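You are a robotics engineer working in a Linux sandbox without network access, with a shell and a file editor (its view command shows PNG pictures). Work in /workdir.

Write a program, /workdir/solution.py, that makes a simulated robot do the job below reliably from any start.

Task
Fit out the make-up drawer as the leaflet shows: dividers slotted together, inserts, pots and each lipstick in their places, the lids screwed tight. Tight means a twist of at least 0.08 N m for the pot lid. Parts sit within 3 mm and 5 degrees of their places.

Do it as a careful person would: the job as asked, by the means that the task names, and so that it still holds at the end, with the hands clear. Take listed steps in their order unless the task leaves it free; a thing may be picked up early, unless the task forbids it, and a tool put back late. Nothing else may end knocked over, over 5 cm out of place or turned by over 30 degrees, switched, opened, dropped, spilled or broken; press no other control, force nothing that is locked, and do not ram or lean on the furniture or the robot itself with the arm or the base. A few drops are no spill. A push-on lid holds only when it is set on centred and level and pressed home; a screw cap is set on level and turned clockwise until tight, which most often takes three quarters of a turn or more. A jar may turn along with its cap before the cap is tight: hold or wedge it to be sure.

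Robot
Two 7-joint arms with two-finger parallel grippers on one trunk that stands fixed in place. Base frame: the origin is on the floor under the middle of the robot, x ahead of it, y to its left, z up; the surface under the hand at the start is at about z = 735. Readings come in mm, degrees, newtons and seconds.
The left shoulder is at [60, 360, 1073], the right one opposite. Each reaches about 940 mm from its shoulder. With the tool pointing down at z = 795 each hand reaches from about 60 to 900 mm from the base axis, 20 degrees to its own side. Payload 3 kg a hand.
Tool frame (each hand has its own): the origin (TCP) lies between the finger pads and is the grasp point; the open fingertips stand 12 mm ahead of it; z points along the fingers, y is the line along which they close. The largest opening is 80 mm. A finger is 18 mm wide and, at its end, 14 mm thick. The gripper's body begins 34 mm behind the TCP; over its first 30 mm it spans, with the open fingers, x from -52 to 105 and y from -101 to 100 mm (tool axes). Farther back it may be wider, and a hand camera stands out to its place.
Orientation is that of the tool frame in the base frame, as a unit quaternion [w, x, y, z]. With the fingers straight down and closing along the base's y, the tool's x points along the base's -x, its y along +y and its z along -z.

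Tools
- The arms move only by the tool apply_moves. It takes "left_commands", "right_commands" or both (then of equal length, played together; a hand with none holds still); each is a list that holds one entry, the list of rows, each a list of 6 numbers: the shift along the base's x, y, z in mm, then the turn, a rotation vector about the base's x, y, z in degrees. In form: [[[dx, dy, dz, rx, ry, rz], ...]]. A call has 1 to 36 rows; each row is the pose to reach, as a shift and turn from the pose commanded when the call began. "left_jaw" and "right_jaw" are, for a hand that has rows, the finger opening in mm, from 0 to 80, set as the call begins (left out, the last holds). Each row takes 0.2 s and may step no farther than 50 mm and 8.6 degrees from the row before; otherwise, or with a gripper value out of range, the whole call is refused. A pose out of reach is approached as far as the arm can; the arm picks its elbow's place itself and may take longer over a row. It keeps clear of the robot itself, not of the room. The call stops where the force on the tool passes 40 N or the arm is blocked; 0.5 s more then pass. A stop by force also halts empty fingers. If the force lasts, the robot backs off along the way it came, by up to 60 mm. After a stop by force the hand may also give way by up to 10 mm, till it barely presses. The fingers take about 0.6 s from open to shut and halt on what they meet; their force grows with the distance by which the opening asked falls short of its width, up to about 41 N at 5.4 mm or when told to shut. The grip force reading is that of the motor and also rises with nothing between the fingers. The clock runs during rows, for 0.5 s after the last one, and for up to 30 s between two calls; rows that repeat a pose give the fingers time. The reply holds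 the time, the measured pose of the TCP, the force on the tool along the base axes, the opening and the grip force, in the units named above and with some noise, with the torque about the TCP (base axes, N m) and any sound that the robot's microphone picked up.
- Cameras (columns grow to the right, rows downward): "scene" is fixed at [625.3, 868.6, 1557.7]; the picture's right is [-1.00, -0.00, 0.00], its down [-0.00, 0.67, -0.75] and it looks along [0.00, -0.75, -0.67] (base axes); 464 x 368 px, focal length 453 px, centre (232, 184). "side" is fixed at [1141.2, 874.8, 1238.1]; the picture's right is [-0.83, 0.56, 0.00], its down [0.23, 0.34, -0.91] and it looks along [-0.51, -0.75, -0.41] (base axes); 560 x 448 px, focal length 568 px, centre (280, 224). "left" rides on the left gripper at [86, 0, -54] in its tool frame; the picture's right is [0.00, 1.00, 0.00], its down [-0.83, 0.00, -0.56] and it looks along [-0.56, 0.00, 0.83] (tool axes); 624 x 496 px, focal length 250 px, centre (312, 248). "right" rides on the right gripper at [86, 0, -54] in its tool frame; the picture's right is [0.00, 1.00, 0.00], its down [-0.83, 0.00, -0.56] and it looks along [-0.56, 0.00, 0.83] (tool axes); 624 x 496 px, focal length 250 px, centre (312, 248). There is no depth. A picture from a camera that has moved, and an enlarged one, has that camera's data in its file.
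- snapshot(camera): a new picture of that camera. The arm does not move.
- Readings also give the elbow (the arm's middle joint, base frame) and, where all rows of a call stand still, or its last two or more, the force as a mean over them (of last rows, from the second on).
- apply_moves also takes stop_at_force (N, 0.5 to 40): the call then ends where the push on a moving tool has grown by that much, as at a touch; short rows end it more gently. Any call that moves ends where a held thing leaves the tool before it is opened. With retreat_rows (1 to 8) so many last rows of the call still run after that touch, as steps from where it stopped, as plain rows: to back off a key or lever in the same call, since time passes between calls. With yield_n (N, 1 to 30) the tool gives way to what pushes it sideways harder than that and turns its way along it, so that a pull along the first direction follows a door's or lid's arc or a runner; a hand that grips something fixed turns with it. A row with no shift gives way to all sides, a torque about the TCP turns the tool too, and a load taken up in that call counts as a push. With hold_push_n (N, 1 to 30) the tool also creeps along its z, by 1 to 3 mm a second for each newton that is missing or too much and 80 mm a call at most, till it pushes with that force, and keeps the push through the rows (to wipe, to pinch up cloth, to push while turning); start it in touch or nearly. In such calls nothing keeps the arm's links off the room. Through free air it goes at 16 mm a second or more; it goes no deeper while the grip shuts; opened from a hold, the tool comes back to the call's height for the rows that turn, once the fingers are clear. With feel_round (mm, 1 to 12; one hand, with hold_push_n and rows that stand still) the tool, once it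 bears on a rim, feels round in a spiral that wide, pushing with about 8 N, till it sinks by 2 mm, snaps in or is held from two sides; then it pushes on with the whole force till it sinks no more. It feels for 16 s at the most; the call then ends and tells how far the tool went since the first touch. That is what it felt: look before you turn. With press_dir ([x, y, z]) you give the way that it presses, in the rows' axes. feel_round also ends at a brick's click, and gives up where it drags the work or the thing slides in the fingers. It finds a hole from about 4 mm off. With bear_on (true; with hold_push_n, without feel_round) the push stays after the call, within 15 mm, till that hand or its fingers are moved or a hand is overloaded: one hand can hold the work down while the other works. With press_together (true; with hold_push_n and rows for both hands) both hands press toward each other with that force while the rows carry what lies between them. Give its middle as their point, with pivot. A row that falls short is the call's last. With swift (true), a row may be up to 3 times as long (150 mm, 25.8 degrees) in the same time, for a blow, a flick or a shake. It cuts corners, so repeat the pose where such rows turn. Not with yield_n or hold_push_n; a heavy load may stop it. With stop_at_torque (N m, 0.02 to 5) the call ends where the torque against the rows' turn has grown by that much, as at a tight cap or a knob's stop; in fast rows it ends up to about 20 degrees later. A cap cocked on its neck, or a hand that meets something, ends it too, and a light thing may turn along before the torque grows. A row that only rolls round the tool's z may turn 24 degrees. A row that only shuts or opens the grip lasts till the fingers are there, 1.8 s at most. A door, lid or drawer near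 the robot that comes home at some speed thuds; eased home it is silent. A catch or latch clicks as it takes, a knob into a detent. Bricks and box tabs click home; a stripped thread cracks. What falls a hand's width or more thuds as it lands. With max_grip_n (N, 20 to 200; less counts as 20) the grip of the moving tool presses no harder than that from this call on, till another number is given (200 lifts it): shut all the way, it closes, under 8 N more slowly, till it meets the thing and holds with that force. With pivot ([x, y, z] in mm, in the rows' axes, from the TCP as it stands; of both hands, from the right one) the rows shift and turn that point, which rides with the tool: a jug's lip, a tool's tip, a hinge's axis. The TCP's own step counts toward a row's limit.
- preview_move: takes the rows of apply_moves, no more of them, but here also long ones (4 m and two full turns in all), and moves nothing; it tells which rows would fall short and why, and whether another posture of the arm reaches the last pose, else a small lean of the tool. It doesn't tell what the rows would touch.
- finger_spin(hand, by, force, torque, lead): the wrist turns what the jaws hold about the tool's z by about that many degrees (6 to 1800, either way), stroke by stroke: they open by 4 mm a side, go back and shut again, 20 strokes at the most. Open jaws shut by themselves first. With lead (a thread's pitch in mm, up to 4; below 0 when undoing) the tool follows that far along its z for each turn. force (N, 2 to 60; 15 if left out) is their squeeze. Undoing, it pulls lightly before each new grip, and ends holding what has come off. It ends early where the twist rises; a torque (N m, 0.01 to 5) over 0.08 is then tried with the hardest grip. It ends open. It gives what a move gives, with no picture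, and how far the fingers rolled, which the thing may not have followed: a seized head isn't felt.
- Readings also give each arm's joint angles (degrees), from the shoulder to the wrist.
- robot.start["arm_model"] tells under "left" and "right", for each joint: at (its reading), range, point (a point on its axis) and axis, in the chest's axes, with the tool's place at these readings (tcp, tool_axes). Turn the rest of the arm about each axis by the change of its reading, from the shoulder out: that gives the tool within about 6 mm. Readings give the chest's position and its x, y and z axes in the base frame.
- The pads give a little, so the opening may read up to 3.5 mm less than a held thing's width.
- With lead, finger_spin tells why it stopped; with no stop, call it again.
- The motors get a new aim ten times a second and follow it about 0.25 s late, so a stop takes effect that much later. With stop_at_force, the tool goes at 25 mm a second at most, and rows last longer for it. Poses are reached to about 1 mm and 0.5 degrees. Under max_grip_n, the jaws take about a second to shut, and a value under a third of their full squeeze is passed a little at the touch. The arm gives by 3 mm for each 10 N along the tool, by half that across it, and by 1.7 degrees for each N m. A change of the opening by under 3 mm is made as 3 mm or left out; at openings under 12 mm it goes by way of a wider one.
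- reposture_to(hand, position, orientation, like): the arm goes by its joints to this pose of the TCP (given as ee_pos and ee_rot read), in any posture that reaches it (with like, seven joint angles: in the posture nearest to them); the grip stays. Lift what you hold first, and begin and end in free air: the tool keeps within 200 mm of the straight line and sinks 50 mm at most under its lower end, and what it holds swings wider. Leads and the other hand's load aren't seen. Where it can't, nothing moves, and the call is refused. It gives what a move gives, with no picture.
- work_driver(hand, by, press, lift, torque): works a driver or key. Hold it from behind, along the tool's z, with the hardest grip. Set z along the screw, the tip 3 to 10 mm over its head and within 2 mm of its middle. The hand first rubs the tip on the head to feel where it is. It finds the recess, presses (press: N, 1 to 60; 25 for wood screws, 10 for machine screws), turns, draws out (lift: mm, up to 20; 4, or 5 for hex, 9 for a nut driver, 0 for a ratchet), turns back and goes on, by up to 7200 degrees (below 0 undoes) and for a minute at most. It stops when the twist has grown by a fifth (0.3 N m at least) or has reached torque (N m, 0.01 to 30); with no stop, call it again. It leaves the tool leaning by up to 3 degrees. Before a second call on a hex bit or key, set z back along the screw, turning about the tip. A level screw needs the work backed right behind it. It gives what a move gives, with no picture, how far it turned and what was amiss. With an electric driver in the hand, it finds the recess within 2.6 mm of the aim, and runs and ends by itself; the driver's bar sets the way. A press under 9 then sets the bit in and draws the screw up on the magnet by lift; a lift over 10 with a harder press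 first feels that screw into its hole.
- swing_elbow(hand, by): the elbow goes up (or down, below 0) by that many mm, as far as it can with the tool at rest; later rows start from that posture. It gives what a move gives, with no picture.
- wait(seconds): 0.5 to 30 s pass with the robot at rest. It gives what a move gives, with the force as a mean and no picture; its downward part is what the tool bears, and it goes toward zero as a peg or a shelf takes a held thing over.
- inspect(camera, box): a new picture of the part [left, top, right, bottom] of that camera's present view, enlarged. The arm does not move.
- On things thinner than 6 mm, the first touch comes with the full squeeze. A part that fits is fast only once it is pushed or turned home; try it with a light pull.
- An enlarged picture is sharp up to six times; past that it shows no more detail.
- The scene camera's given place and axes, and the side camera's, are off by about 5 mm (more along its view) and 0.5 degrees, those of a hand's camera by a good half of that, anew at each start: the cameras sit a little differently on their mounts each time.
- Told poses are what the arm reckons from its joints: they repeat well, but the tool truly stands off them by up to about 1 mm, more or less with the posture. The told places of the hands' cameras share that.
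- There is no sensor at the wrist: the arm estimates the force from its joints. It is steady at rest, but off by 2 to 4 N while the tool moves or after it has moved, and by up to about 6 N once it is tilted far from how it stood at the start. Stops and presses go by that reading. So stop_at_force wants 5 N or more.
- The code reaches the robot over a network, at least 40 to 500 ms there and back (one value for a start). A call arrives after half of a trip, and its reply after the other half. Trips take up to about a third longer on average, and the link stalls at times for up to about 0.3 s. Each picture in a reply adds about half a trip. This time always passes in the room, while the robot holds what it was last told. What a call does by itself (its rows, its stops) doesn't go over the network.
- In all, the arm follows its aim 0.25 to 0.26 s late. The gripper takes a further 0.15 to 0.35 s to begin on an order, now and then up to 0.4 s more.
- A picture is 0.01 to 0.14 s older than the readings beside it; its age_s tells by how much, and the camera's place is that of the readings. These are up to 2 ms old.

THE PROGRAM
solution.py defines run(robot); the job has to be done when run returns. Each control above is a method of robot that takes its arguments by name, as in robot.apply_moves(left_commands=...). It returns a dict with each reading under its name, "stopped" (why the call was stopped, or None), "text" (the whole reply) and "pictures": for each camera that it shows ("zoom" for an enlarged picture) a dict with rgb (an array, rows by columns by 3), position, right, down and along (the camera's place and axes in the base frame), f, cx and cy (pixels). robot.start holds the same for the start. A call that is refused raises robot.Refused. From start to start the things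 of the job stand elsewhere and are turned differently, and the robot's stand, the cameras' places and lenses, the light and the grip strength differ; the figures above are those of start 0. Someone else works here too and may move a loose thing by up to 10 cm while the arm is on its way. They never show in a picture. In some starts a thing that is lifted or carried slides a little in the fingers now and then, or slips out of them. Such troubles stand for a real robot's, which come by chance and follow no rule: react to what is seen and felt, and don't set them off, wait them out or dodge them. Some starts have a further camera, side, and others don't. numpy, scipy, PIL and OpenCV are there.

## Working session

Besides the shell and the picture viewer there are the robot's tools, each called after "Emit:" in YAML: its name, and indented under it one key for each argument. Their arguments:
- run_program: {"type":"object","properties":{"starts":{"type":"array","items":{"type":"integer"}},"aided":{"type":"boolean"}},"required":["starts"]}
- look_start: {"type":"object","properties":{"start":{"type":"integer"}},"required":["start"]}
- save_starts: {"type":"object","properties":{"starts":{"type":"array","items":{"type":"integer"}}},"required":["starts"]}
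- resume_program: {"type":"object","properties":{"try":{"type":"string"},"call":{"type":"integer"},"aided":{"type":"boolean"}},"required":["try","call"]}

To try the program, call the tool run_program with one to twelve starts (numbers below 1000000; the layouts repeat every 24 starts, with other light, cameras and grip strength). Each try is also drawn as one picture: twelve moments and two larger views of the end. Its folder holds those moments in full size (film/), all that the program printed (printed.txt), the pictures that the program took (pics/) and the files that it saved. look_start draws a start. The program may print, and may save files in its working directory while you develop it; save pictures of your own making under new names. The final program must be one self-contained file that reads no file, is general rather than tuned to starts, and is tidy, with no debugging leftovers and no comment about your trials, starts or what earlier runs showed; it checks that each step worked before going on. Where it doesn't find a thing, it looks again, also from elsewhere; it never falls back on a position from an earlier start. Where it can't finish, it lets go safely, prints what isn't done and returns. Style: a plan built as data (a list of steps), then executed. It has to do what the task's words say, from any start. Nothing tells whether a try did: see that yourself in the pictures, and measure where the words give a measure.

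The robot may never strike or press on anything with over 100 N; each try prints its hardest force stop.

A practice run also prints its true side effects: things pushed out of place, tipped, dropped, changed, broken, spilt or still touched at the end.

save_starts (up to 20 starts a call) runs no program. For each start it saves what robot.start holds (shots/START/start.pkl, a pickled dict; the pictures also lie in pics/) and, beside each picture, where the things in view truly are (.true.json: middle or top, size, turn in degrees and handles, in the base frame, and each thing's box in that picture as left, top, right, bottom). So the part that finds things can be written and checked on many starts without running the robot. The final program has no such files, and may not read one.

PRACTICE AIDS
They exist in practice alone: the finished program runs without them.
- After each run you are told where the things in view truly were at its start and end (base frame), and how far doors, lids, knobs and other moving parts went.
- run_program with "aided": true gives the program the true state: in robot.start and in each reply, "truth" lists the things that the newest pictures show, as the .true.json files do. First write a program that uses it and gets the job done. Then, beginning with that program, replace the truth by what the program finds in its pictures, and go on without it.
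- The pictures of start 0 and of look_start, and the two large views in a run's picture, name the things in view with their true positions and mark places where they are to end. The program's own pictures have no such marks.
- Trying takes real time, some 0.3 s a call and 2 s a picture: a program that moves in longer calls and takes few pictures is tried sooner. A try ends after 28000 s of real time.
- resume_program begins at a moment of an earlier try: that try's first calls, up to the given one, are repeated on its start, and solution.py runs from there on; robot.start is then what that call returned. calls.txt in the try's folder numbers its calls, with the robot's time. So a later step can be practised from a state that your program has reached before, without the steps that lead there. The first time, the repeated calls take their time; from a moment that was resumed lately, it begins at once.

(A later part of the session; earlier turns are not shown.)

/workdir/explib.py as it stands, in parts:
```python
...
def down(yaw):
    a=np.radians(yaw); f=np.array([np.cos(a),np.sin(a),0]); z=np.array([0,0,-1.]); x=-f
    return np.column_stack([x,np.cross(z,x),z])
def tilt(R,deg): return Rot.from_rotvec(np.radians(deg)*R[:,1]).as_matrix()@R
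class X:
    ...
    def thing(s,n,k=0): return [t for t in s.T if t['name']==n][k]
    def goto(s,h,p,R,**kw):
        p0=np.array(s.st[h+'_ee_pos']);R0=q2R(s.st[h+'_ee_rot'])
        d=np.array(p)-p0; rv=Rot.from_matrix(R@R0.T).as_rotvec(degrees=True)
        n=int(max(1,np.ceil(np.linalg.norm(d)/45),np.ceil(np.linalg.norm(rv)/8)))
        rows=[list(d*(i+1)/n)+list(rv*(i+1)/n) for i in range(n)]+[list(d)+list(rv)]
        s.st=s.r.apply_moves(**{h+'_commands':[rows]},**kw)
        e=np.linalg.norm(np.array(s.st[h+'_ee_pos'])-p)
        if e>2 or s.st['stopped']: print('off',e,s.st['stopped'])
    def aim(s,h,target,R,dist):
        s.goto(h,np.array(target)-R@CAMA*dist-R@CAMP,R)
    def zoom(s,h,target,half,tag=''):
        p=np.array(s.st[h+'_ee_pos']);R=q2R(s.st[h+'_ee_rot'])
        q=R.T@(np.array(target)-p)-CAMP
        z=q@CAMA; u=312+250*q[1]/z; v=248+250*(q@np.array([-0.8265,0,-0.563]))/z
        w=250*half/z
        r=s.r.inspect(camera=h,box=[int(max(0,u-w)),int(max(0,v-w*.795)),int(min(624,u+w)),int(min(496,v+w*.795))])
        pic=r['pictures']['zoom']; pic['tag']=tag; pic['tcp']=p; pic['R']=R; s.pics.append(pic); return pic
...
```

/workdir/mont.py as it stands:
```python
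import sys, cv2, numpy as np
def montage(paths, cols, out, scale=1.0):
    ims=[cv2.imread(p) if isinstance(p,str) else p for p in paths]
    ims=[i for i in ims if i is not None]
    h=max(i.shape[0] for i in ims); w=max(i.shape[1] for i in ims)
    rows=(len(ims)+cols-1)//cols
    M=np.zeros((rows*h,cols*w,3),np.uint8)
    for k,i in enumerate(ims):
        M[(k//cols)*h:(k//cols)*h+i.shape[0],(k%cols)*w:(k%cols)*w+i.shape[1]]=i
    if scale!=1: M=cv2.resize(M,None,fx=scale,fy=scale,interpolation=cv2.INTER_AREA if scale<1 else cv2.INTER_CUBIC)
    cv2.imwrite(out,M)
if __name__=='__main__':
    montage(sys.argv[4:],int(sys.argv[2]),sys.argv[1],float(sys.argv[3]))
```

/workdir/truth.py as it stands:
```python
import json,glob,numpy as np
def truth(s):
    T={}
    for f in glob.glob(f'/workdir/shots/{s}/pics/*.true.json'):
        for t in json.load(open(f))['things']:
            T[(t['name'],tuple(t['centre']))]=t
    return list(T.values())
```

View /workdir/tmp/a.png

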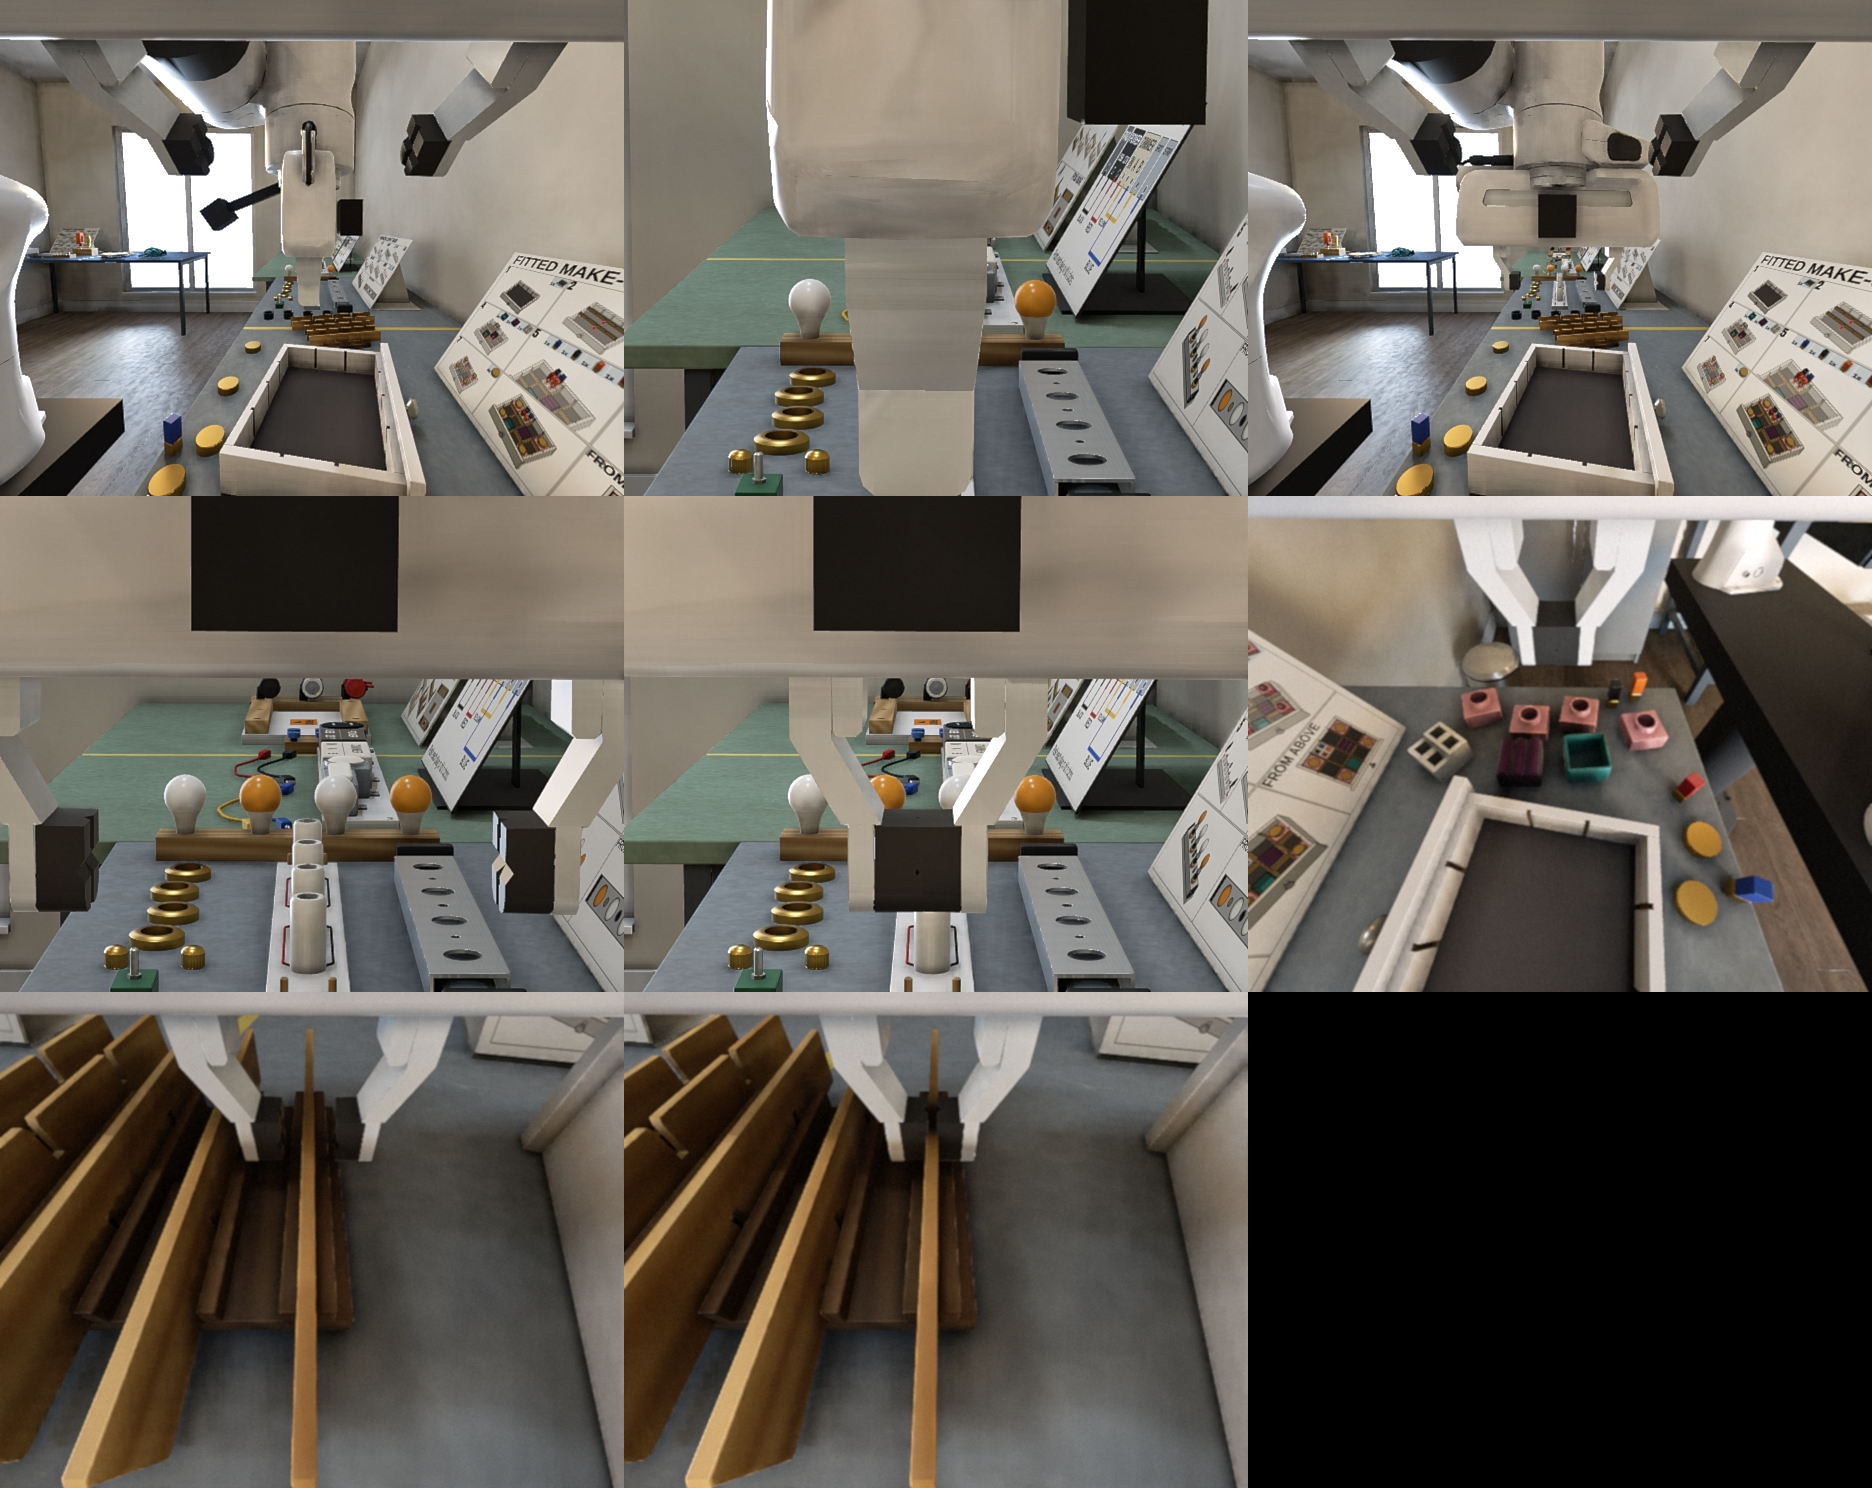

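```bash
cd /workdir; cat > fitlib.py <<'E'
import numpy as np, cv2
from scipy.spatial.transform import Rotation as Rot
class View:
    def __init__(s,pic):
        s.img=pic['rgb'].astype(np.float32); s.p0=np.array(pic['position'],float)
        A=np.array([pic['right'],pic['down'],pic['along']],float); u,_,v=np.linalg.svd(A); s.A0=u@v
        s.f,s.c=pic['f'],np.array([pic['cx']-.5,pic['cy']-.5]); s.set(np.zeros(6))
    def set(s,m):
        s.p=s.p0+s.A0.T@m[:3]; s.A=Rot.from_rotvec(m[3:],degrees=True).as_matrix()@s.A0
    def project(s,P):
        Q=(P-s.p)@s.A.T; return s.c+s.f*Q[...,:2]/np.maximum(Q[...,2:],1)
    def back(s,uv,z):
        d=np.append((np.array(uv)-s.c)/s.f,1)@s.A; return s.p+d*(z-s.p[2])/d[2]
def hidden(P,eye,boxes,shr=0.3):
    out=np.zeros(len(P),bool); D=eye-P; D=np.where(abs(D)<1e-9,1e-9,D)
    for b in boxes:
        lo,hi=np.array(b[0::2])+shr,np.array(b[1::2])-shr
        a,c=(lo-P)/D,(hi-P)/D
        t0,t1=np.minimum(a,c).max(1),np.maximum(a,c).min(1)
        out|=(t0<t1)&(t1>0)&(t0<1)
    return out
def sample(edges,ns):
    P=[];T=[]
    for (a,b),n in zip(edges,ns):
        a,b=np.array(a,float),np.array(b,float); t=((np.arange(n)+.5)/n)[:,None]*.84+.08
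        P.append(a+(b-a)*t);T.append(np.tile((b-a)/np.linalg.norm(b-a),(n,1)))
    return np.vstack(P),np.vstack(T)
def measure(v,P,T,reach):
    uv=v.project(P); t=v.project(P+T*.2)-uv; t/=np.linalg.norm(t,axis=1,keepdims=True)+1e-9; n=t[:,::-1]*[-1,1]
    s=np.arange(-reach-2,reach+3); acc=0
    for k in(-2,-1,0,1,2):
        q=(uv[:,None]+s[None,:,None]*n[:,None]+k*t[:,None]).astype(np.float32)
        acc=acc+cv2.remap(v.img,q[...,0],q[...,1],cv2.INTER_LINEAR,borderMode=cv2.BORDER_REPLICATE)/5
    g=np.linalg.norm(acc[:,2:]-acc[:,:-2],axis=2)/2; s=s[1:-1]
    pk=(g[:,1:-1]>=g[:,2:])&(g[:,1:-1]>g[:,:-2])
    k=np.argmax(pk*g[:,1:-1]*np.exp(-.5*(s[1:-1]/reach)**2),1)+1; i=np.arange(len(P))
    a,b,c=g[i,k-1],g[i,k],g[i,k+1]
    off=s[k]+np.clip(.5*(a-c)/np.minimum(a-2*b+c,-1e-6),-1,1)
    h,w=v.img.shape[:2]
    ok=(uv[:,0]>4)&(uv[:,0]<w-5)&(uv[:,1]>4)&(uv[:,1]<h-5)&pk.any(1)&(b>3)
    return uv+off[:,None]*n,n,ok,b
def solve(model,x0,sig,views,reaches,step=4,mountof=lambda x,k:x[:6],draw=None):
    """model(x)->edges,boxes,(R,t)"""
    x=np.array(x0,float); x0=x.copy(); sig=np.array(sig,float)
    ns=[max(1,int(np.linalg.norm(np.subtract(a,b))/step)) for a,b in model(x)[0]]
    def pts(x):
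        E,B,(R,t)=model(x); P,T=sample(E,ns); return P@R.T+t,T@R.T,P,B,R,t
    for reach in reaches:
        P,T,Pl,B,R,t=pts(x); M=[]
        for k,v in enumerate(views):
            v.set(mountof(x,k)); sc=v.f/np.linalg.norm(P.mean(0)-v.p)
            q,n,ok,g=measure(v,P,T,max(2,int(reach*sc))); ok&=~hidden(Pl,R.T@(v.p-t),B); M.append((q[ok],n[ok],ok,sc))
        def res(x):
            P=pts(x)[0]; r=[]
            for k,(v,(q,n,ok,sc)) in enumerate(zip(views,M)):
                v.set(mountof(x,k)); r.append(((v.project(P[ok])-q)*n).sum(1)/sc)
            return np.concatenate(r)
        for it in range(3):
            r=res(x); J=np.stack([(res(x+np.eye(len(x))[i]*.01)-r)/.01 if sig[i]>0 else 0*r for i in range(len(x))],1)
            w=1/(1+(r/(reach*.2))**2)/.3**2; L=1/np.maximum(sig,1e-6)**2
            H=J.T@(J*w[:,None])+np.diag(L); x=x-np.linalg.solve(H,J.T@(w*r)+L*(x-x0))
    r=res(x)
    if draw is not None:
        P=pts(x)[0]
        for v,(q,n,ok,sc) in zip(views,M):
            im=np.ascontiguousarray(v.img[...,::-1].astype(np.uint8))
            for a,b in zip(v.project(P[ok]),q):
                cv2.circle(im,tuple((a*16).round().astype(int)),12,(0,255,0) if np.linalg.norm(a-b)/sc<.35 else (0,0,255),-1,cv2.LINE_AA,4)
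            draw.append(im)
    return x,np.sqrt(np.diag(np.linalg.inv(H))),np.median(abs(r)),len(r)
def pose(x,y,z,yaw): return Rot.from_euler('z',yaw,degrees=True).as_matrix(),np.array([x,y,z])
def rect(x0,x1,y0,y1,z): 
    c=[(x0,y0,z),(x1,y0,z),(x1,y1,z),(x0,y1,z)]; return [(c[i],c[(i+1)%4]) for i in range(4)]
def posts(x0,x1,y0,y1,z0,z1): return [((x,y,z0),(x,y,z1)) for x in(x0,x1) for y in(y0,y1)]
def circle(r,z,n=24):
    a=np.linspace(0,2*np.pi,n+1); r=r/np.cos(np.pi/n); c=[(r*np.cos(t),r*np.sin(t),z) for t in a]; return list(zip(c,c[1:]))
E
cat > exp.py <<'E'
def run(robot):
    x=X(robot)
    d=x.thing('make-up drawer'); a=np.radians(d['yaw']); ex=np.array([np.cos(a),np.sin(a),0]); ey=np.array([-ex[1],ex[0],0])
    c=np.array(d['centre'])+ey*20
    h='left'
    x.goto('right',[400,-300,1050],down(0))
    for yaw,t,dist in ((-100,15,300),(-40,0,300),(0,25,280),(40,0,300),(100,15,300)):
        x.aim(h,c,tilt(down(yaw),t),dist); x.zoom(h,c,200,'drawer')
        for sx in(-1,1): x.zoom(h,c+ex*sx*70,110,'drawer')
    p=np.array(x.thing('short divider',0)['centre'])
    for yaw,t,dist in ((100,-10,260),(50,0,280),(-10,-10,280),(10,25,280)):
        x.aim(h,p,tilt(down(yaw),t),dist); x.zoom(h,p,170,'rack'); x.zoom(h,p+[-60,50,0],70,'rack')
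    x.goto(h,[500,400,1000],down(0))
    for yaw,t,dist in ((-100,0,260),(-30,0,260),(-60,25,260),(10,15,260)):
        x.aim(h,[560,225,750],tilt(down(yaw),t),dist)
        for n in ['lipstick stand','ring pad','pin caddy']:
            x.zoom(h,x.thing(n)['centre'],55,n)
        x.zoom(h,x.thing('square pot',1)['centre'],55,'pot')
    for yaw,t,dist in ((-120,0,250),(-60,20,250),(0,25,250)):
        x.aim(h,[390,330,750],tilt(down(yaw),t),dist)
        x.zoom(h,x.thing('red lipstick')['centre'],45,'lip'); x.zoom(h,[350,350,740],60,'lid')
    pickle.dump(x.pics,open('pics.pkl','wb'))
E
cat explib.py exp.py > solution.py
```

```text
(no output)
```

Emit:
run_program:
  starts: [12]
  aided: true

```text
start 12: the program ran to its end; ended at 49 s after 63 calls; force stops 0; side effects: none; picture: runs/010_start12/film.png
truly, at the start (base frame, mm): make-up drawer middle [543.0, 454.0, 769.0], turned 80.0 degrees; long divider middle [567.0, 836.0, 759.0], turned 11.0 degrees; long divider middle [574.0, 801.0, 759.0], turned 11.0 degrees; short divider middle [580.0, 767.0, 759.0], turned 11.0 degrees; short divider middle [587.0, 733.0, 759.0], turned 11.0 degrees; short divider middle [594.0, 698.0, 759.0], turned 11.0 degrees; lipstick stand middle [665.0, 230.0, 755.0], turned 143.0 degrees; ring pad middle [552.0, 246.0, 755.0], turned -90.0 degrees; pin caddy middle [463.0, 238.0, 754.0], turned -85.0 degrees; red lipstick middle [337.0, 285.0, 760.0], turned -148.0 degrees; orange lipstick middle [371.0, 103.0, 760.0], turned -83.0 degrees; black lipstick middle [412.0, 120.0, 760.0], turned -177.0 degrees; blue lipstick middle [308.0, 396.0, 760.0], turned -113.0 degrees; square pot middle [373.0, 184.0, 753.0], turned -80.0 degrees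; square pot middle [468.0, 154.0, 753.0], turned -99.0 degrees; square pot middle [544.0, 172.0, 753.0], turned -92.0 degrees
truly, at the end (base frame, mm): make-up drawer middle [543.0, 454.0, 769.0], turned 80.0 degrees; long divider middle [567.0, 836.0, 759.0], turned 11.0 degrees; long divider middle [574.0, 801.0, 759.0], turned 11.0 degrees; short divider middle [580.0, 767.0, 759.0], turned 11.0 degrees; short divider middle [587.0, 733.0, 759.0], turned 11.0 degrees; short divider middle [594.0, 698.0, 759.0], turned 11.0 degrees; lipstick stand middle [665.0, 230.0, 755.0], turned 143.0 degrees; ring pad middle [552.0, 246.0, 755.0], turned -90.0 degrees; pin caddy middle [463.0, 238.0, 754.0], turned -85.0 degrees; red lipstick middle [337.0, 285.0, 760.0], turned -148.0 degrees; orange lipstick middle [371.0, 103.0, 760.0], turned -83.0 degrees; black lipstick middle [412.0, 120.0, 760.0], turned -177.0 degrees; blue lipstick middle [308.0, 396.0, 760.0], turned -113.0 degrees; square pot middle [373.0, 184.0, 753.0], turned -80.0 degrees; square pot middle [468.0, 154.0, 753.0], turned -99.0 degrees; square pot middle [544.0, 172.0, 753.0], turned -92.0 degrees
```

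```bash
cd /workdir; cat > m1.py <<'E'
from fitlib import *
import pickle
from mont import montage
np.set_printoptions(precision=2,suppress=True,linewidth=200)
P=pickle.load(open('runs/010_start12/pics.pkl','rb'))
V=[View(p) for p in P if p['tag']=='drawer']
names='a b tw zf zt gw gd px pt pz gp'.split()
def model(x):
    a,b,tw,zf,zt,gw,gd,px,pt,pz,gp=x[10:]
    E=rect(-a,a,-b,b,zt)+rect(-a,a,-b,b,zf)+rect(-a-tw,a+tw,-b-tw,b+tw,zt)[1:]+rect(-px,px,-b-tw-pt,-b-tw,pz)
    for s in(-1,1):
        for y in(-gp/2,gp/2):
            for e in(-gw/2,gw/2): E+=[((s*a,y+e,zf),(s*a,y+e,zt)),((s*a,y+e,zt),(s*(a+gd),y+e,zt))]
            E+=[((s*(a+gd),y-gw/2,zt),(s*(a+gd),y+gw/2,zt))]
        for y in(-gp,0,gp):
            for e in(-gw/2,gw/2): E+=[((y+e,s*b,zf),(y+e,s*b,zt)),((y+e,s*b,zt),(y+e,s*(b+gd),zt))]
            E+=[((y-gw/2,s*(b+gd),zt),(y+gw/2,s*(b+gd),zt))]
    B=[(-a-tw,-a,-b-tw,b+tw,0,zt-.01),(a,a+tw,-b-tw,b+tw,0,zt-.01),(-a,a,b,b+tw,0,zt-.01),(-a,a,-b-tw,-b,0,zt-.01),(-px,px,-b-tw-pt,-b-tw,0,pz)]
    return E,B,pose(*x[6:10])
x0=[0]*6+[543-19.7,454+3.5,735,80]+[126,94,12,6,52,5,4,148,12,68,64]
sig=[3]*3+[.3]*3+[5,5,2,3]+[0]*11
x,s,r,n=solve(model,x0,sig,V,[8,6,4,3,2]); print(x[:10],r,n)
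sig=[3]*3+[.3]*3+[5,5,2,3]+[3,3,3,0]+[3]*7
D=[]
x,s,r,n=solve(model,x,sig,V,[3,3,2,1.5,1,1],draw=D); print(x[:10],s[:10],r,n); print(dict(zip(names,x[10:].round(2).tolist())))
montage([D[1],D[6],D[14]],3,'tmp/a.png')
np.save('tmp/mount12.npy',x[:6])
for k in range(5):
    y,s,r,n=solve(model,x,[0]*6+[5,5,5,3]+[0]*11,V[3*k:3*k+3],[2,1,1]); print(y[6:10],r)
E
python3 m1.py
```

```text
[ -1.82  -2.93   0.47   0.25  -0.16   0.43 522.8  458.64 734.94  80.19] 0.21688491272142493 8025
[ -1.57  -2.79   2.82   0.21  -0.12   0.29 522.81 458.66 734.17  80.05] [0.11 0.05 0.45 0.01 0.02 0.04 0.01 0.01 0.06 0.04] 0.13240908385026914 8167
{'a': 125.07, 'b': 93.34, 'tw': 11.94, 'zf': 6.0, 'zt': 52.42, 'gw': 4.57, 'gd': 4.15, 'px': 146.38, 'pt': 13.93, 'pz': 69.04, 'gp': 63.55}
[522.81 458.61 734.09  80.08] 0.11140317016628708
[522.76 458.72 734.03  79.99] 0.11953493748530081
[522.77 458.65 734.23  80.04] 0.10018140999389061
[522.8  458.77 734.32  80.08] 0.16287040678930842
[522.89 458.63 734.24  80.07] 0.14247513834324307
```

View /workdir/tmp/a.png

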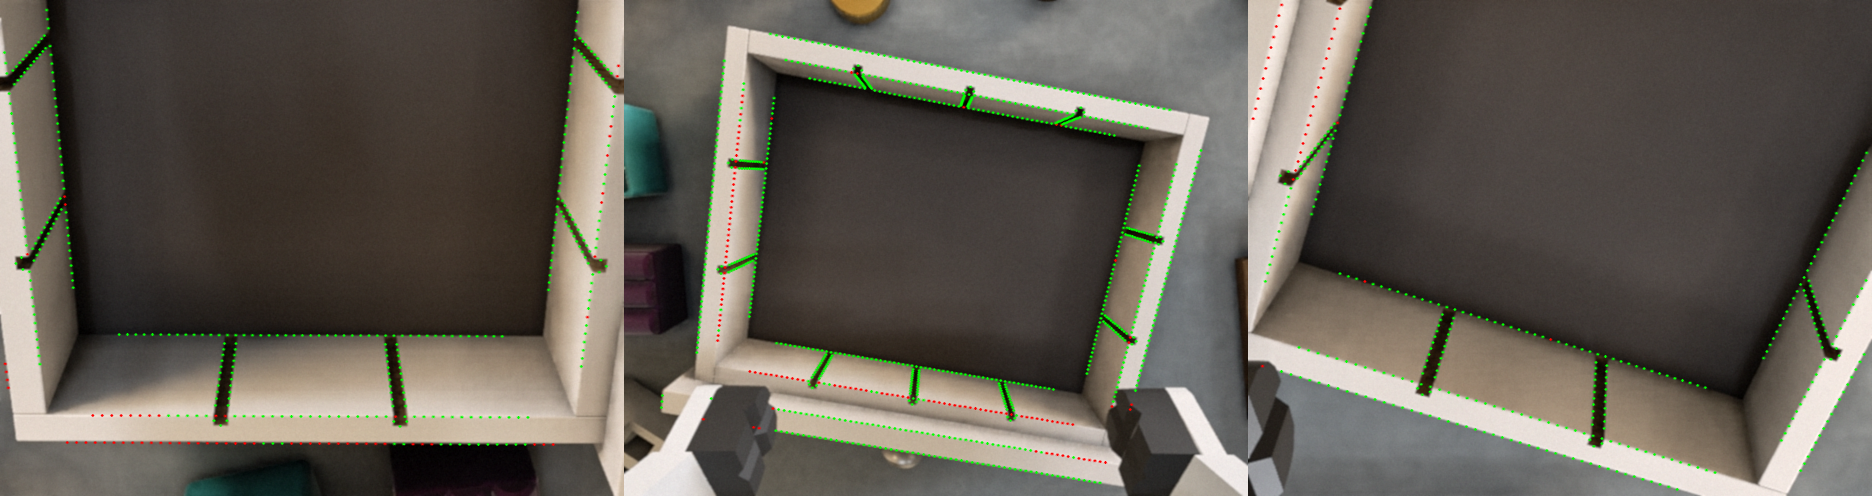

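```bash
cd /workdir; cat > m2.py <<'E'
exec(open('m1.py').read().split("D=[]")[0])
sig=[3]*3+[.3]*3+[5,5,2,3]+[3,3,3,0]+[3]*6+[0]
x,s,r,n=solve(model,x,sig,V,[3,3,2,1.5,1,1]); print(x[:10],s[:10],r,n); print(dict(zip(names,x[10:].round(2).tolist())))
m=x[:6]; D=[]
def go(tag,model,p0,names,d0,ds=None,pick=0,step=2,z0=.3):
    V=[View(p) for p in P if p['tag']==tag]
    f=lambda x:(*model(*x[10:]),pose(*x[6:10]))
    x,s,r,n=solve(f,list(m)+p0+d0,[0]*6+[5,5,z0,5]+[0]*len(d0),V,[5,4,3,2],step)
    d=[]
    x,s,r,n=solve(f,x,[0]*6+[5,5,z0,5]+(ds or [2]*len(d0)),V,[3,2,1.5,1,1],step,draw=d)
    print(tag,x[6:10],round(r,2),n,dict(zip(names.split(),x[10:].round(2).tolist()))); D.append(d[pick]); return x
def stand(a,h1,h2,p,w,ys):
    E=rect(-a,a,ys,a,h2)+[e for i,e in enumerate(rect(-a,a,-a,ys,h1)) if i!=2]+rect(-a,a,-a,a,0)+[((x,y,0),(x,y,h2 if y>0 else h1)) for x in(-a,a) for y in(-a,a)]
    for sx in(-1,1):
        for sy in(-1,1): E+=rect(sx*p-w/2,sx*p+w/2,sy*p-w/2,sy*p+w/2,h2 if sy>0 else h1)
    return E,[(-a,a,-a,a,0,h1),(-a,a,ys,a,0,h2)]
go('lipstick stand',stand,[665,230,735,143],'a h1 h2 p w ys',[28.5,34,40,13.5,18.5,0],pick=1)
def caddy(a,h,t):
    return rect(-a,a,-a,a,h)+rect(-a+t,a-t,-a+t,a-t,h)+rect(-a,a,-a,a,0)+posts(-a,a,-a,a,0,h),[(-a,a,-a,a,0,h)]
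go('pin caddy',caddy,[463,238,735,-85],'a h t',[28.5,38,3])
def pad(a,h,b,zc,r,p):
    E=rect(-a,a,-a,a,0)+posts(-a,a,-a,a,0,h)
    for y in(-p,0,p):
        for s in(-1,1):
            c=[(s*b,y+r*np.cos(t),zc+r*np.sin(t)) for t in np.linspace(.2,np.pi-.2,8)]; E+=list(zip(c,c[1:]))
    return E,[(-a,a,-a,a,0,h)]
go('ring pad',pad,[552,246,735,-90],'a h b zc r p',[28.5,30,27.5,30.5,9,18.5],pick=2)
def pot(a,h,ri,ro,zt):
    return rect(-a,a,-a,a,h)+rect(-a,a,-a,a,0)+posts(-a,a,-a,a,0,h)+circle(ri,zt)+circle(ro,h),[(-a,a,-a,a,0,h),(-12,12,-12,12,0,zt)]
go('pot',pot,[468,154,735,-99],'a h ri ro zt',[27.5,26,13,15.5,36])
def lip(a,h,g,ag):
    return rect(-a,a,-a,a,h)+rect(-ag,ag,-ag,ag,0)+rect(-ag,ag,-ag,ag,g)+posts(-a,a,-a,a,g,h)+posts(-ag,ag,-ag,ag,0,g),[(-a,a,-a,a,0,h)]
go('lip',lip,[337,285,735,-148],'a h g ag',[8.3,50,18,8.5])
def lid(r,h,rt):
    return circle(r,0)+circle(rt,h),[(-r*.7,r*.7,-r*.7,r*.7,0,h),(-r*.92,r*.92,-r*.38,r*.38,0,h),(-r*.38,r*.38,-r*.92,r*.92,0,h)]
v=View([p for p in P if p['tag']=='lid'][2]); v.set(m); im=v.img; mk=((im[...,0]>1.8*im[...,2])&(im[...,1]>1.4*im[...,2])).astype(np.uint8); n,l,st,ce=cv2.connectedComponentsWithStats(mk)
cs=[v.back(ce[i],745) for i in range(1,n) if st[i,4]>8000]; print(cs); c=min(cs,key=lambda c:np.hypot(c[0]-350,c[1]-350))
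go('lid',lid,[c[0],c[1],735,0],'r h rt',[19,14,18])
def rack(pitch,t,zt,ls,ll,rx,ry,zb,rw,zr):
    E=[];B=[]
    for k in range(5):
        y=(k-2)*pitch; L=ll if k>2 else ls
        E+=rect(-L,L,y-t/2,y+t/2,zt)+posts(-L,L,y-t/2,y+t/2,10,zt); B+=[(-L,L,y-t/2,y+t/2,10,zt),(-rx,rx,y-rw,y+rw,10,zr)]
        E+=[((-rx,y+s*rw,zr),(rx,y+s*rw,zr)) for s in(-1,1)]
    E+=rect(-rx,rx,-ry,ry,0)+rect(-rx,rx,-ry,ry,zb); B+=[(-rx,rx,-ry,ry,0,zb)]
    return E,B
go('rack',rack,[580,767,735,11],'pitch t zt ls ll rx ry zb rw zr',[35,4,38,97.5,129.5,65,82,10,7.5,18],pick=4,step=4)
D.append(cv2.imread('runs/010_start12/pics/'+sorted(__import__('os').listdir('runs/010_start12/pics'))[-1]))
montage(D[:7]+[[p for p in P if p['tag']=='rack'][5]['rgb'][...,::-1],[p for p in P if p['tag']=='lipstick stand'][2]['rgb'][...,::-1]],3,'tmp/a.png')
E
python3 m2.py
```

```text
[ -1.82  -2.93   0.47   0.25  -0.16   0.43 522.8  458.64 734.94  80.19] 0.21688491272142493 8025
[ -1.51  -2.86   0.8    0.22  -0.1    0.27 522.8  458.66 733.99  80.03] [0.11 0.05 0.08 0.01 0.02 0.04 0.01 0.01 0.05 0.04] 0.13440782677034502 8163
{'a': 125.93, 'b': 93.98, 'tw': 12.03, 'zf': 6.0, 'zt': 52.73, 'gw': 4.6, 'gd': 4.19, 'px': 147.46, 'pt': 14.04, 'pz': 69.46, 'gp': 64.0}
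lipstick stand [665.84 230.31 735.5  143.32] 0.17 1565 {'a': 28.23, 'h1': 32.25, 'h2': 39.09, 'p': 13.49, 'w': 18.22, 'ys': 0.02}
pin caddy [463.35 238.65 735.31 -84.84] 0.22 1094 {'a': 28.35, 'h': 36.97, 't': 2.84}
ring pad [552.92 246.65 735.48 -90.29] 0.19 471 {'a': 27.98, 'h': 29.99, 'b': 27.66, 'zc': 30.99, 'r': 7.52, 'p': 18.52}
pot [468.79 154.24 734.71 -99.08] 0.21 977 {'a': 26.77, 'h': 25.04, 'ri': 13.34, 'ro': 15.9, 'zt': 35.85}
lip [ 338.14  285.84  733.83 -151.05] 0.19 412 {'a': 8.01, 'h': 50.4, 'g': 17.2, 'ag': 7.95}
[array([329.88, 336.74, 745.  ]), array([363.44, 397.86, 745.  ])]
lid [329.88 344.2  735.03   1.  ] 0.11 225 {'r': 19.77, 'h': 14.45, 'rt': 19.03}
rack [580.93 767.84 735.4   10.99] 0.13 5033 {'pitch': 34.91, 't': 4.32, 'zt': 37.56, 'ls': 97.29, 'll': 129.05, 'rx': 64.66, 'ry': 84.27, 'zb': 9.15, 'rw': 8.37, 'zr': 18.4}
```

View /workdir/tmp/a.png

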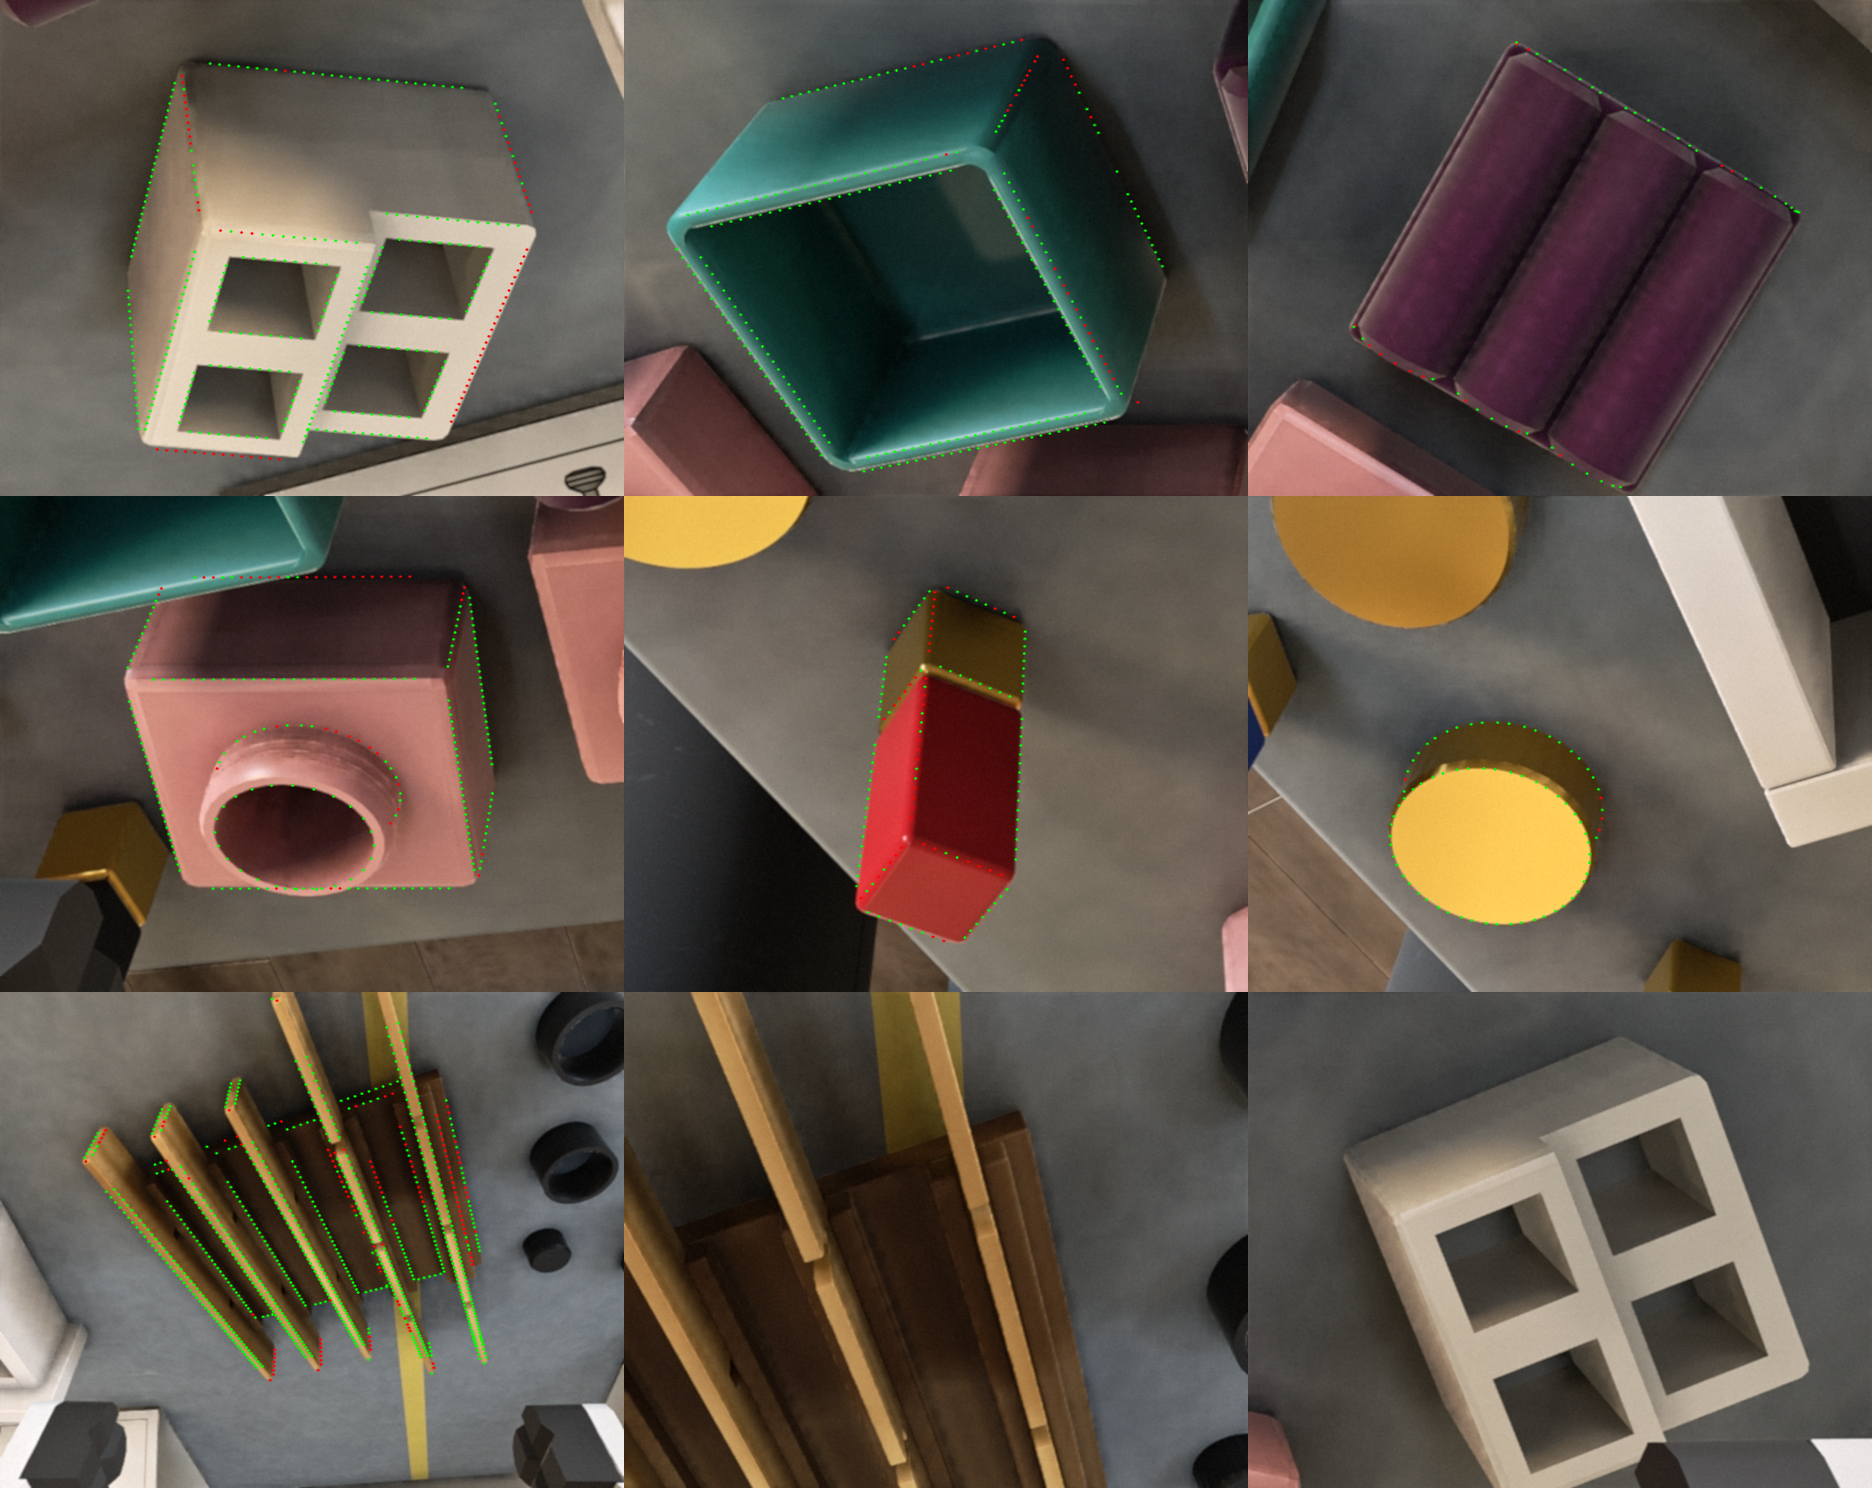

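```bash
cd /workdir
cat > exp.py <<'E'
def run(robot):
    x=X(robot); h='left'; rng=np.random.default_rng(0)
    x.goto('right',[400,-300,1050],down(0),)
    P=np.array(robot.start['left_ee_pos']); Rc=down(0)
    pic=robot.start['pictures']['left']
    def camR(pic): 
        u,_,v=np.linalg.svd(np.array([pic['right'],pic['down'],pic['along']]).T); return u@v
    M=np.array(robot.start['arm_model']['left']['tool_axes']).T.T@camR(pic)
    def go(p,R,tail):
        nonlocal P,Rc
        d=p-P; rv=Rot.from_matrix(R@Rc.T).as_rotvec(degrees=True); e=np.r_[d,rv]
        n=int(max(1,np.ceil(np.linalg.norm(d)/45),np.ceil(np.linalg.norm(rv)/8)))
        rows=[e*(i+1)/n for i in range(n)]+[e+t for t in tail]
        s=robot.apply_moves(left_commands=[[r.tolist() for r in rows]]); P,Rc=p,R
        pic=robot.inspect(camera=h,box=[300,200,340,232])['pictures']['zoom']
        return np.r_[np.array(s['left_ee_pos'])-p,Rot.from_matrix(camR(pic)@M.T@R.T).as_rotvec(degrees=True)]
    np.set_printoptions(precision=2,suppress=True,linewidth=200)
    def spiral(n,a,b):
        out=[]
        for k in range(n):
            s=1-k/n; t=k*2.3
            out.append(np.r_[a*s*np.array([np.cos(t),np.sin(t),np.cos(t*1.3+1)]),b*s*np.array([np.sin(t*1.3),np.cos(t*.8+2),np.cos(t*1.2+.5)])])
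        return out+[np.zeros(6)]
    def alt(n,a,b):
        return [np.r_[a,a,a,b,b,b]*(1-k/n)*(-1)**k for k in range(n)]+[np.zeros(6)]
    for base,yaw in (([700,90,900],-45),([520,450,900],80)):
        base=np.array(base,float); print(go(base,down(yaw),[]))
        for name,tail in (('none',[np.zeros(6)]),('sp10',spiral(10,2,.6)),('sp20',spiral(20,2,.6)),('alt8',alt(8,2,.6))):
            E=np.array([go(base+rng.normal(size=3)*1.5,down(yaw+rng.normal()*.5),tail) for _ in range(8)])
            print(name,E.mean(0),E.std(0))
        print('descent'); go(base,down(yaw),spiral(20,2,.6))
        for k in range(1,7): print(go(base-[0,0,k*k*.8],down(yaw),[]))
E
cat explib.py exp.py > solution.py
```

```text
(no output)
```

Emit:
run_program:
  starts: [0]

```text
start 0: the program ran to its end; ended at 224 s after 161 calls; force stops 0; side effects: none; picture: runs/011_start0/film.png
truly, at the start (base frame, mm): make-up drawer middle [658.0, 58.0, 769.0], turned -132.0 degrees; long divider middle [947.0, 310.0, 759.0], turned -47.0 degrees; long divider middle [922.0, 286.0, 759.0], turned -47.0 degrees; short divider middle [896.0, 263.0, 759.0], turned -47.0 degrees; short divider middle [870.0, 239.0, 759.0], turned -47.0 degrees; short divider middle [844.0, 215.0, 759.0], turned -47.0 degrees; lipstick stand middle [587.0, -165.0, 755.0], turned -116.0 degrees; ring pad middle [653.0, -245.0, 755.0], turned 143.0 degrees; pin caddy middle [482.0, -65.0, 754.0], turned 116.0 degrees; red lipstick middle [410.0, -90.0, 760.0], turned 60.0 degrees; orange lipstick middle [551.0, 196.0, 760.0], turned 70.0 degrees; black lipstick middle [346.0, -8.0, 760.0], turned -85.0 degrees; blue lipstick middle [489.0, 146.0, 760.0], turned -112.0 degrees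; square pot middle [302.0, -64.0, 753.0], turned 133.0 degrees; square pot middle [442.0, -151.0, 753.0], turned -148.0 degrees; square pot middle [496.0, -216.0, 753.0], turned 152.0 degrees
truly, at the end (base frame, mm): make-up drawer middle [658.0, 58.0, 769.0], turned -132.0 degrees; long divider middle [947.0, 310.0, 759.0], turned -47.0 degrees; long divider middle [922.0, 286.0, 759.0], turned -47.0 degrees; short divider middle [896.0, 263.0, 759.0], turned -47.0 degrees; short divider middle [870.0, 239.0, 759.0], turned -47.0 degrees; short divider middle [844.0, 215.0, 759.0], turned -47.0 degrees; lipstick stand middle [587.0, -165.0, 755.0], turned -116.0 degrees; ring pad middle [653.0, -245.0, 755.0], turned 143.0 degrees; pin caddy middle [482.0, -65.0, 754.0], turned 116.0 degrees; red lipstick middle [410.0, -90.0, 760.0], turned 60.0 degrees; orange lipstick middle [551.0, 196.0, 760.0], turned 70.0 degrees; black lipstick middle [346.0, -8.0, 760.0], turned -85.0 degrees; blue lipstick middle [489.0, 146.0, 760.0], turned -112.0 degrees; square pot middle [302.0, -64.0, 753.0], turned 133.0 degrees; square pot middle [442.0, -151.0, 753.0], turned -148.0 degrees; square pot middle [496.0, -216.0, 753.0], turned 152.0 degrees
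[-0.5   0.6   0.8   0.16 -0.13  0.23]
none [-0.1  -0.2   0.27  0.09 -0.23  0.09] [0.33 0.13 0.27 0.01 0.01 0.19]
sp10 [ 0.08 -0.15  0.12  0.01  0.01  0.02] [0.19 0.15 0.31 0.03 0.12 0.13]
sp20 [-0.02  0.01  0.32 -0.04 -0.04  0.04] [0.21 0.26 0.39 0.04 0.14 0.13]
alt8 [ 0.18  0.1   0.09 -0.04 -0.06 -0.03] [0.26 0.22 0.25 0.07 0.08 0.08]
descent
[ 0.2  -0.1  -0.2  -0.1  -0.21  0.17]
[-0.1  -0.2   0.   -0.08 -0.2   0.16]
[-0.1   0.1   0.   -0.08 -0.21  0.15]
[ 0.2  -0.1  -0.3  -0.1  -0.22  0.16]
[ 0.2  -0.2   0.4  -0.1  -0.21  0.16]
[ 0.4  -0.3   0.2  -0.08 -0.2   0.17]
[ 0.1   0.1   0.3  -0.34  0.02  0.22]
none [-0.11  0.17  0.02 -0.29  0.05  0.1 ] [0.24 0.25 0.25 0.01 0.01 0.15]
sp10 [-0.02  0.14  0.08 -0.21 -0.06  0.09] [0.23 0.27 0.27 0.04 0.14 0.09]
sp20 [ 0.09  0.21 -0.02 -0.08  0.02  0.01] [0.19 0.2  0.13 0.07 0.07 0.09]
alt8 [-0.02  0.17 -0.07 -0.09  0.03 -0.01] [0.25 0.31 0.29 0.12 0.1  0.12]
descent
[-0.2   0.4  -0.2  -0.17  0.1  -0.  ]
[-0.3   0.3   0.2  -0.15  0.08  0.01]
[-0.2   0.3   0.1  -0.16  0.07  0.01]
[-0.2   0.2   0.3  -0.16  0.12  0.  ]
[ 0.    0.5   0.5  -0.16  0.07  0.  ]
[ 0.    0.5   0.4  -0.15  0.06  0.01]
```

```bash
cd /workdir
python3 - <<'E'
from truth import *
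U=[];K=[]
for s in range(24):
    T=truth(s); d=T[0]; a=np.radians(d['yaw']); ex=np.array([np.cos(a),np.sin(a),0]); ey=np.array([-ex[1],ex[0],0])
    c=np.array(d['centre'])+ey*20.5
    if ey@c<0: ex,ey=-ex,-ey
    U+=[((np.array(t['centre'])-c)@ex,(np.array(t['centre'])-c)@ey) for t in T[6:]]
    t=[t for t in T if 'short' in t['name']][0]
    K.append(((np.array(t['centre'])-c)@ex,(np.array(t['centre'])-c)@ey,(t['yaw']-d['yaw'])%180))
U=np.array(U);K=np.array(K); print(U.min(0),U.max(0),K.min(0),K.max(0))
E
```

```text
[-193.74725805 -299.59301341] [390.5704073  267.99956672] [-314.66980927 -157.91580812   74.        ] [-258.09397513   78.5         111.        ]
```

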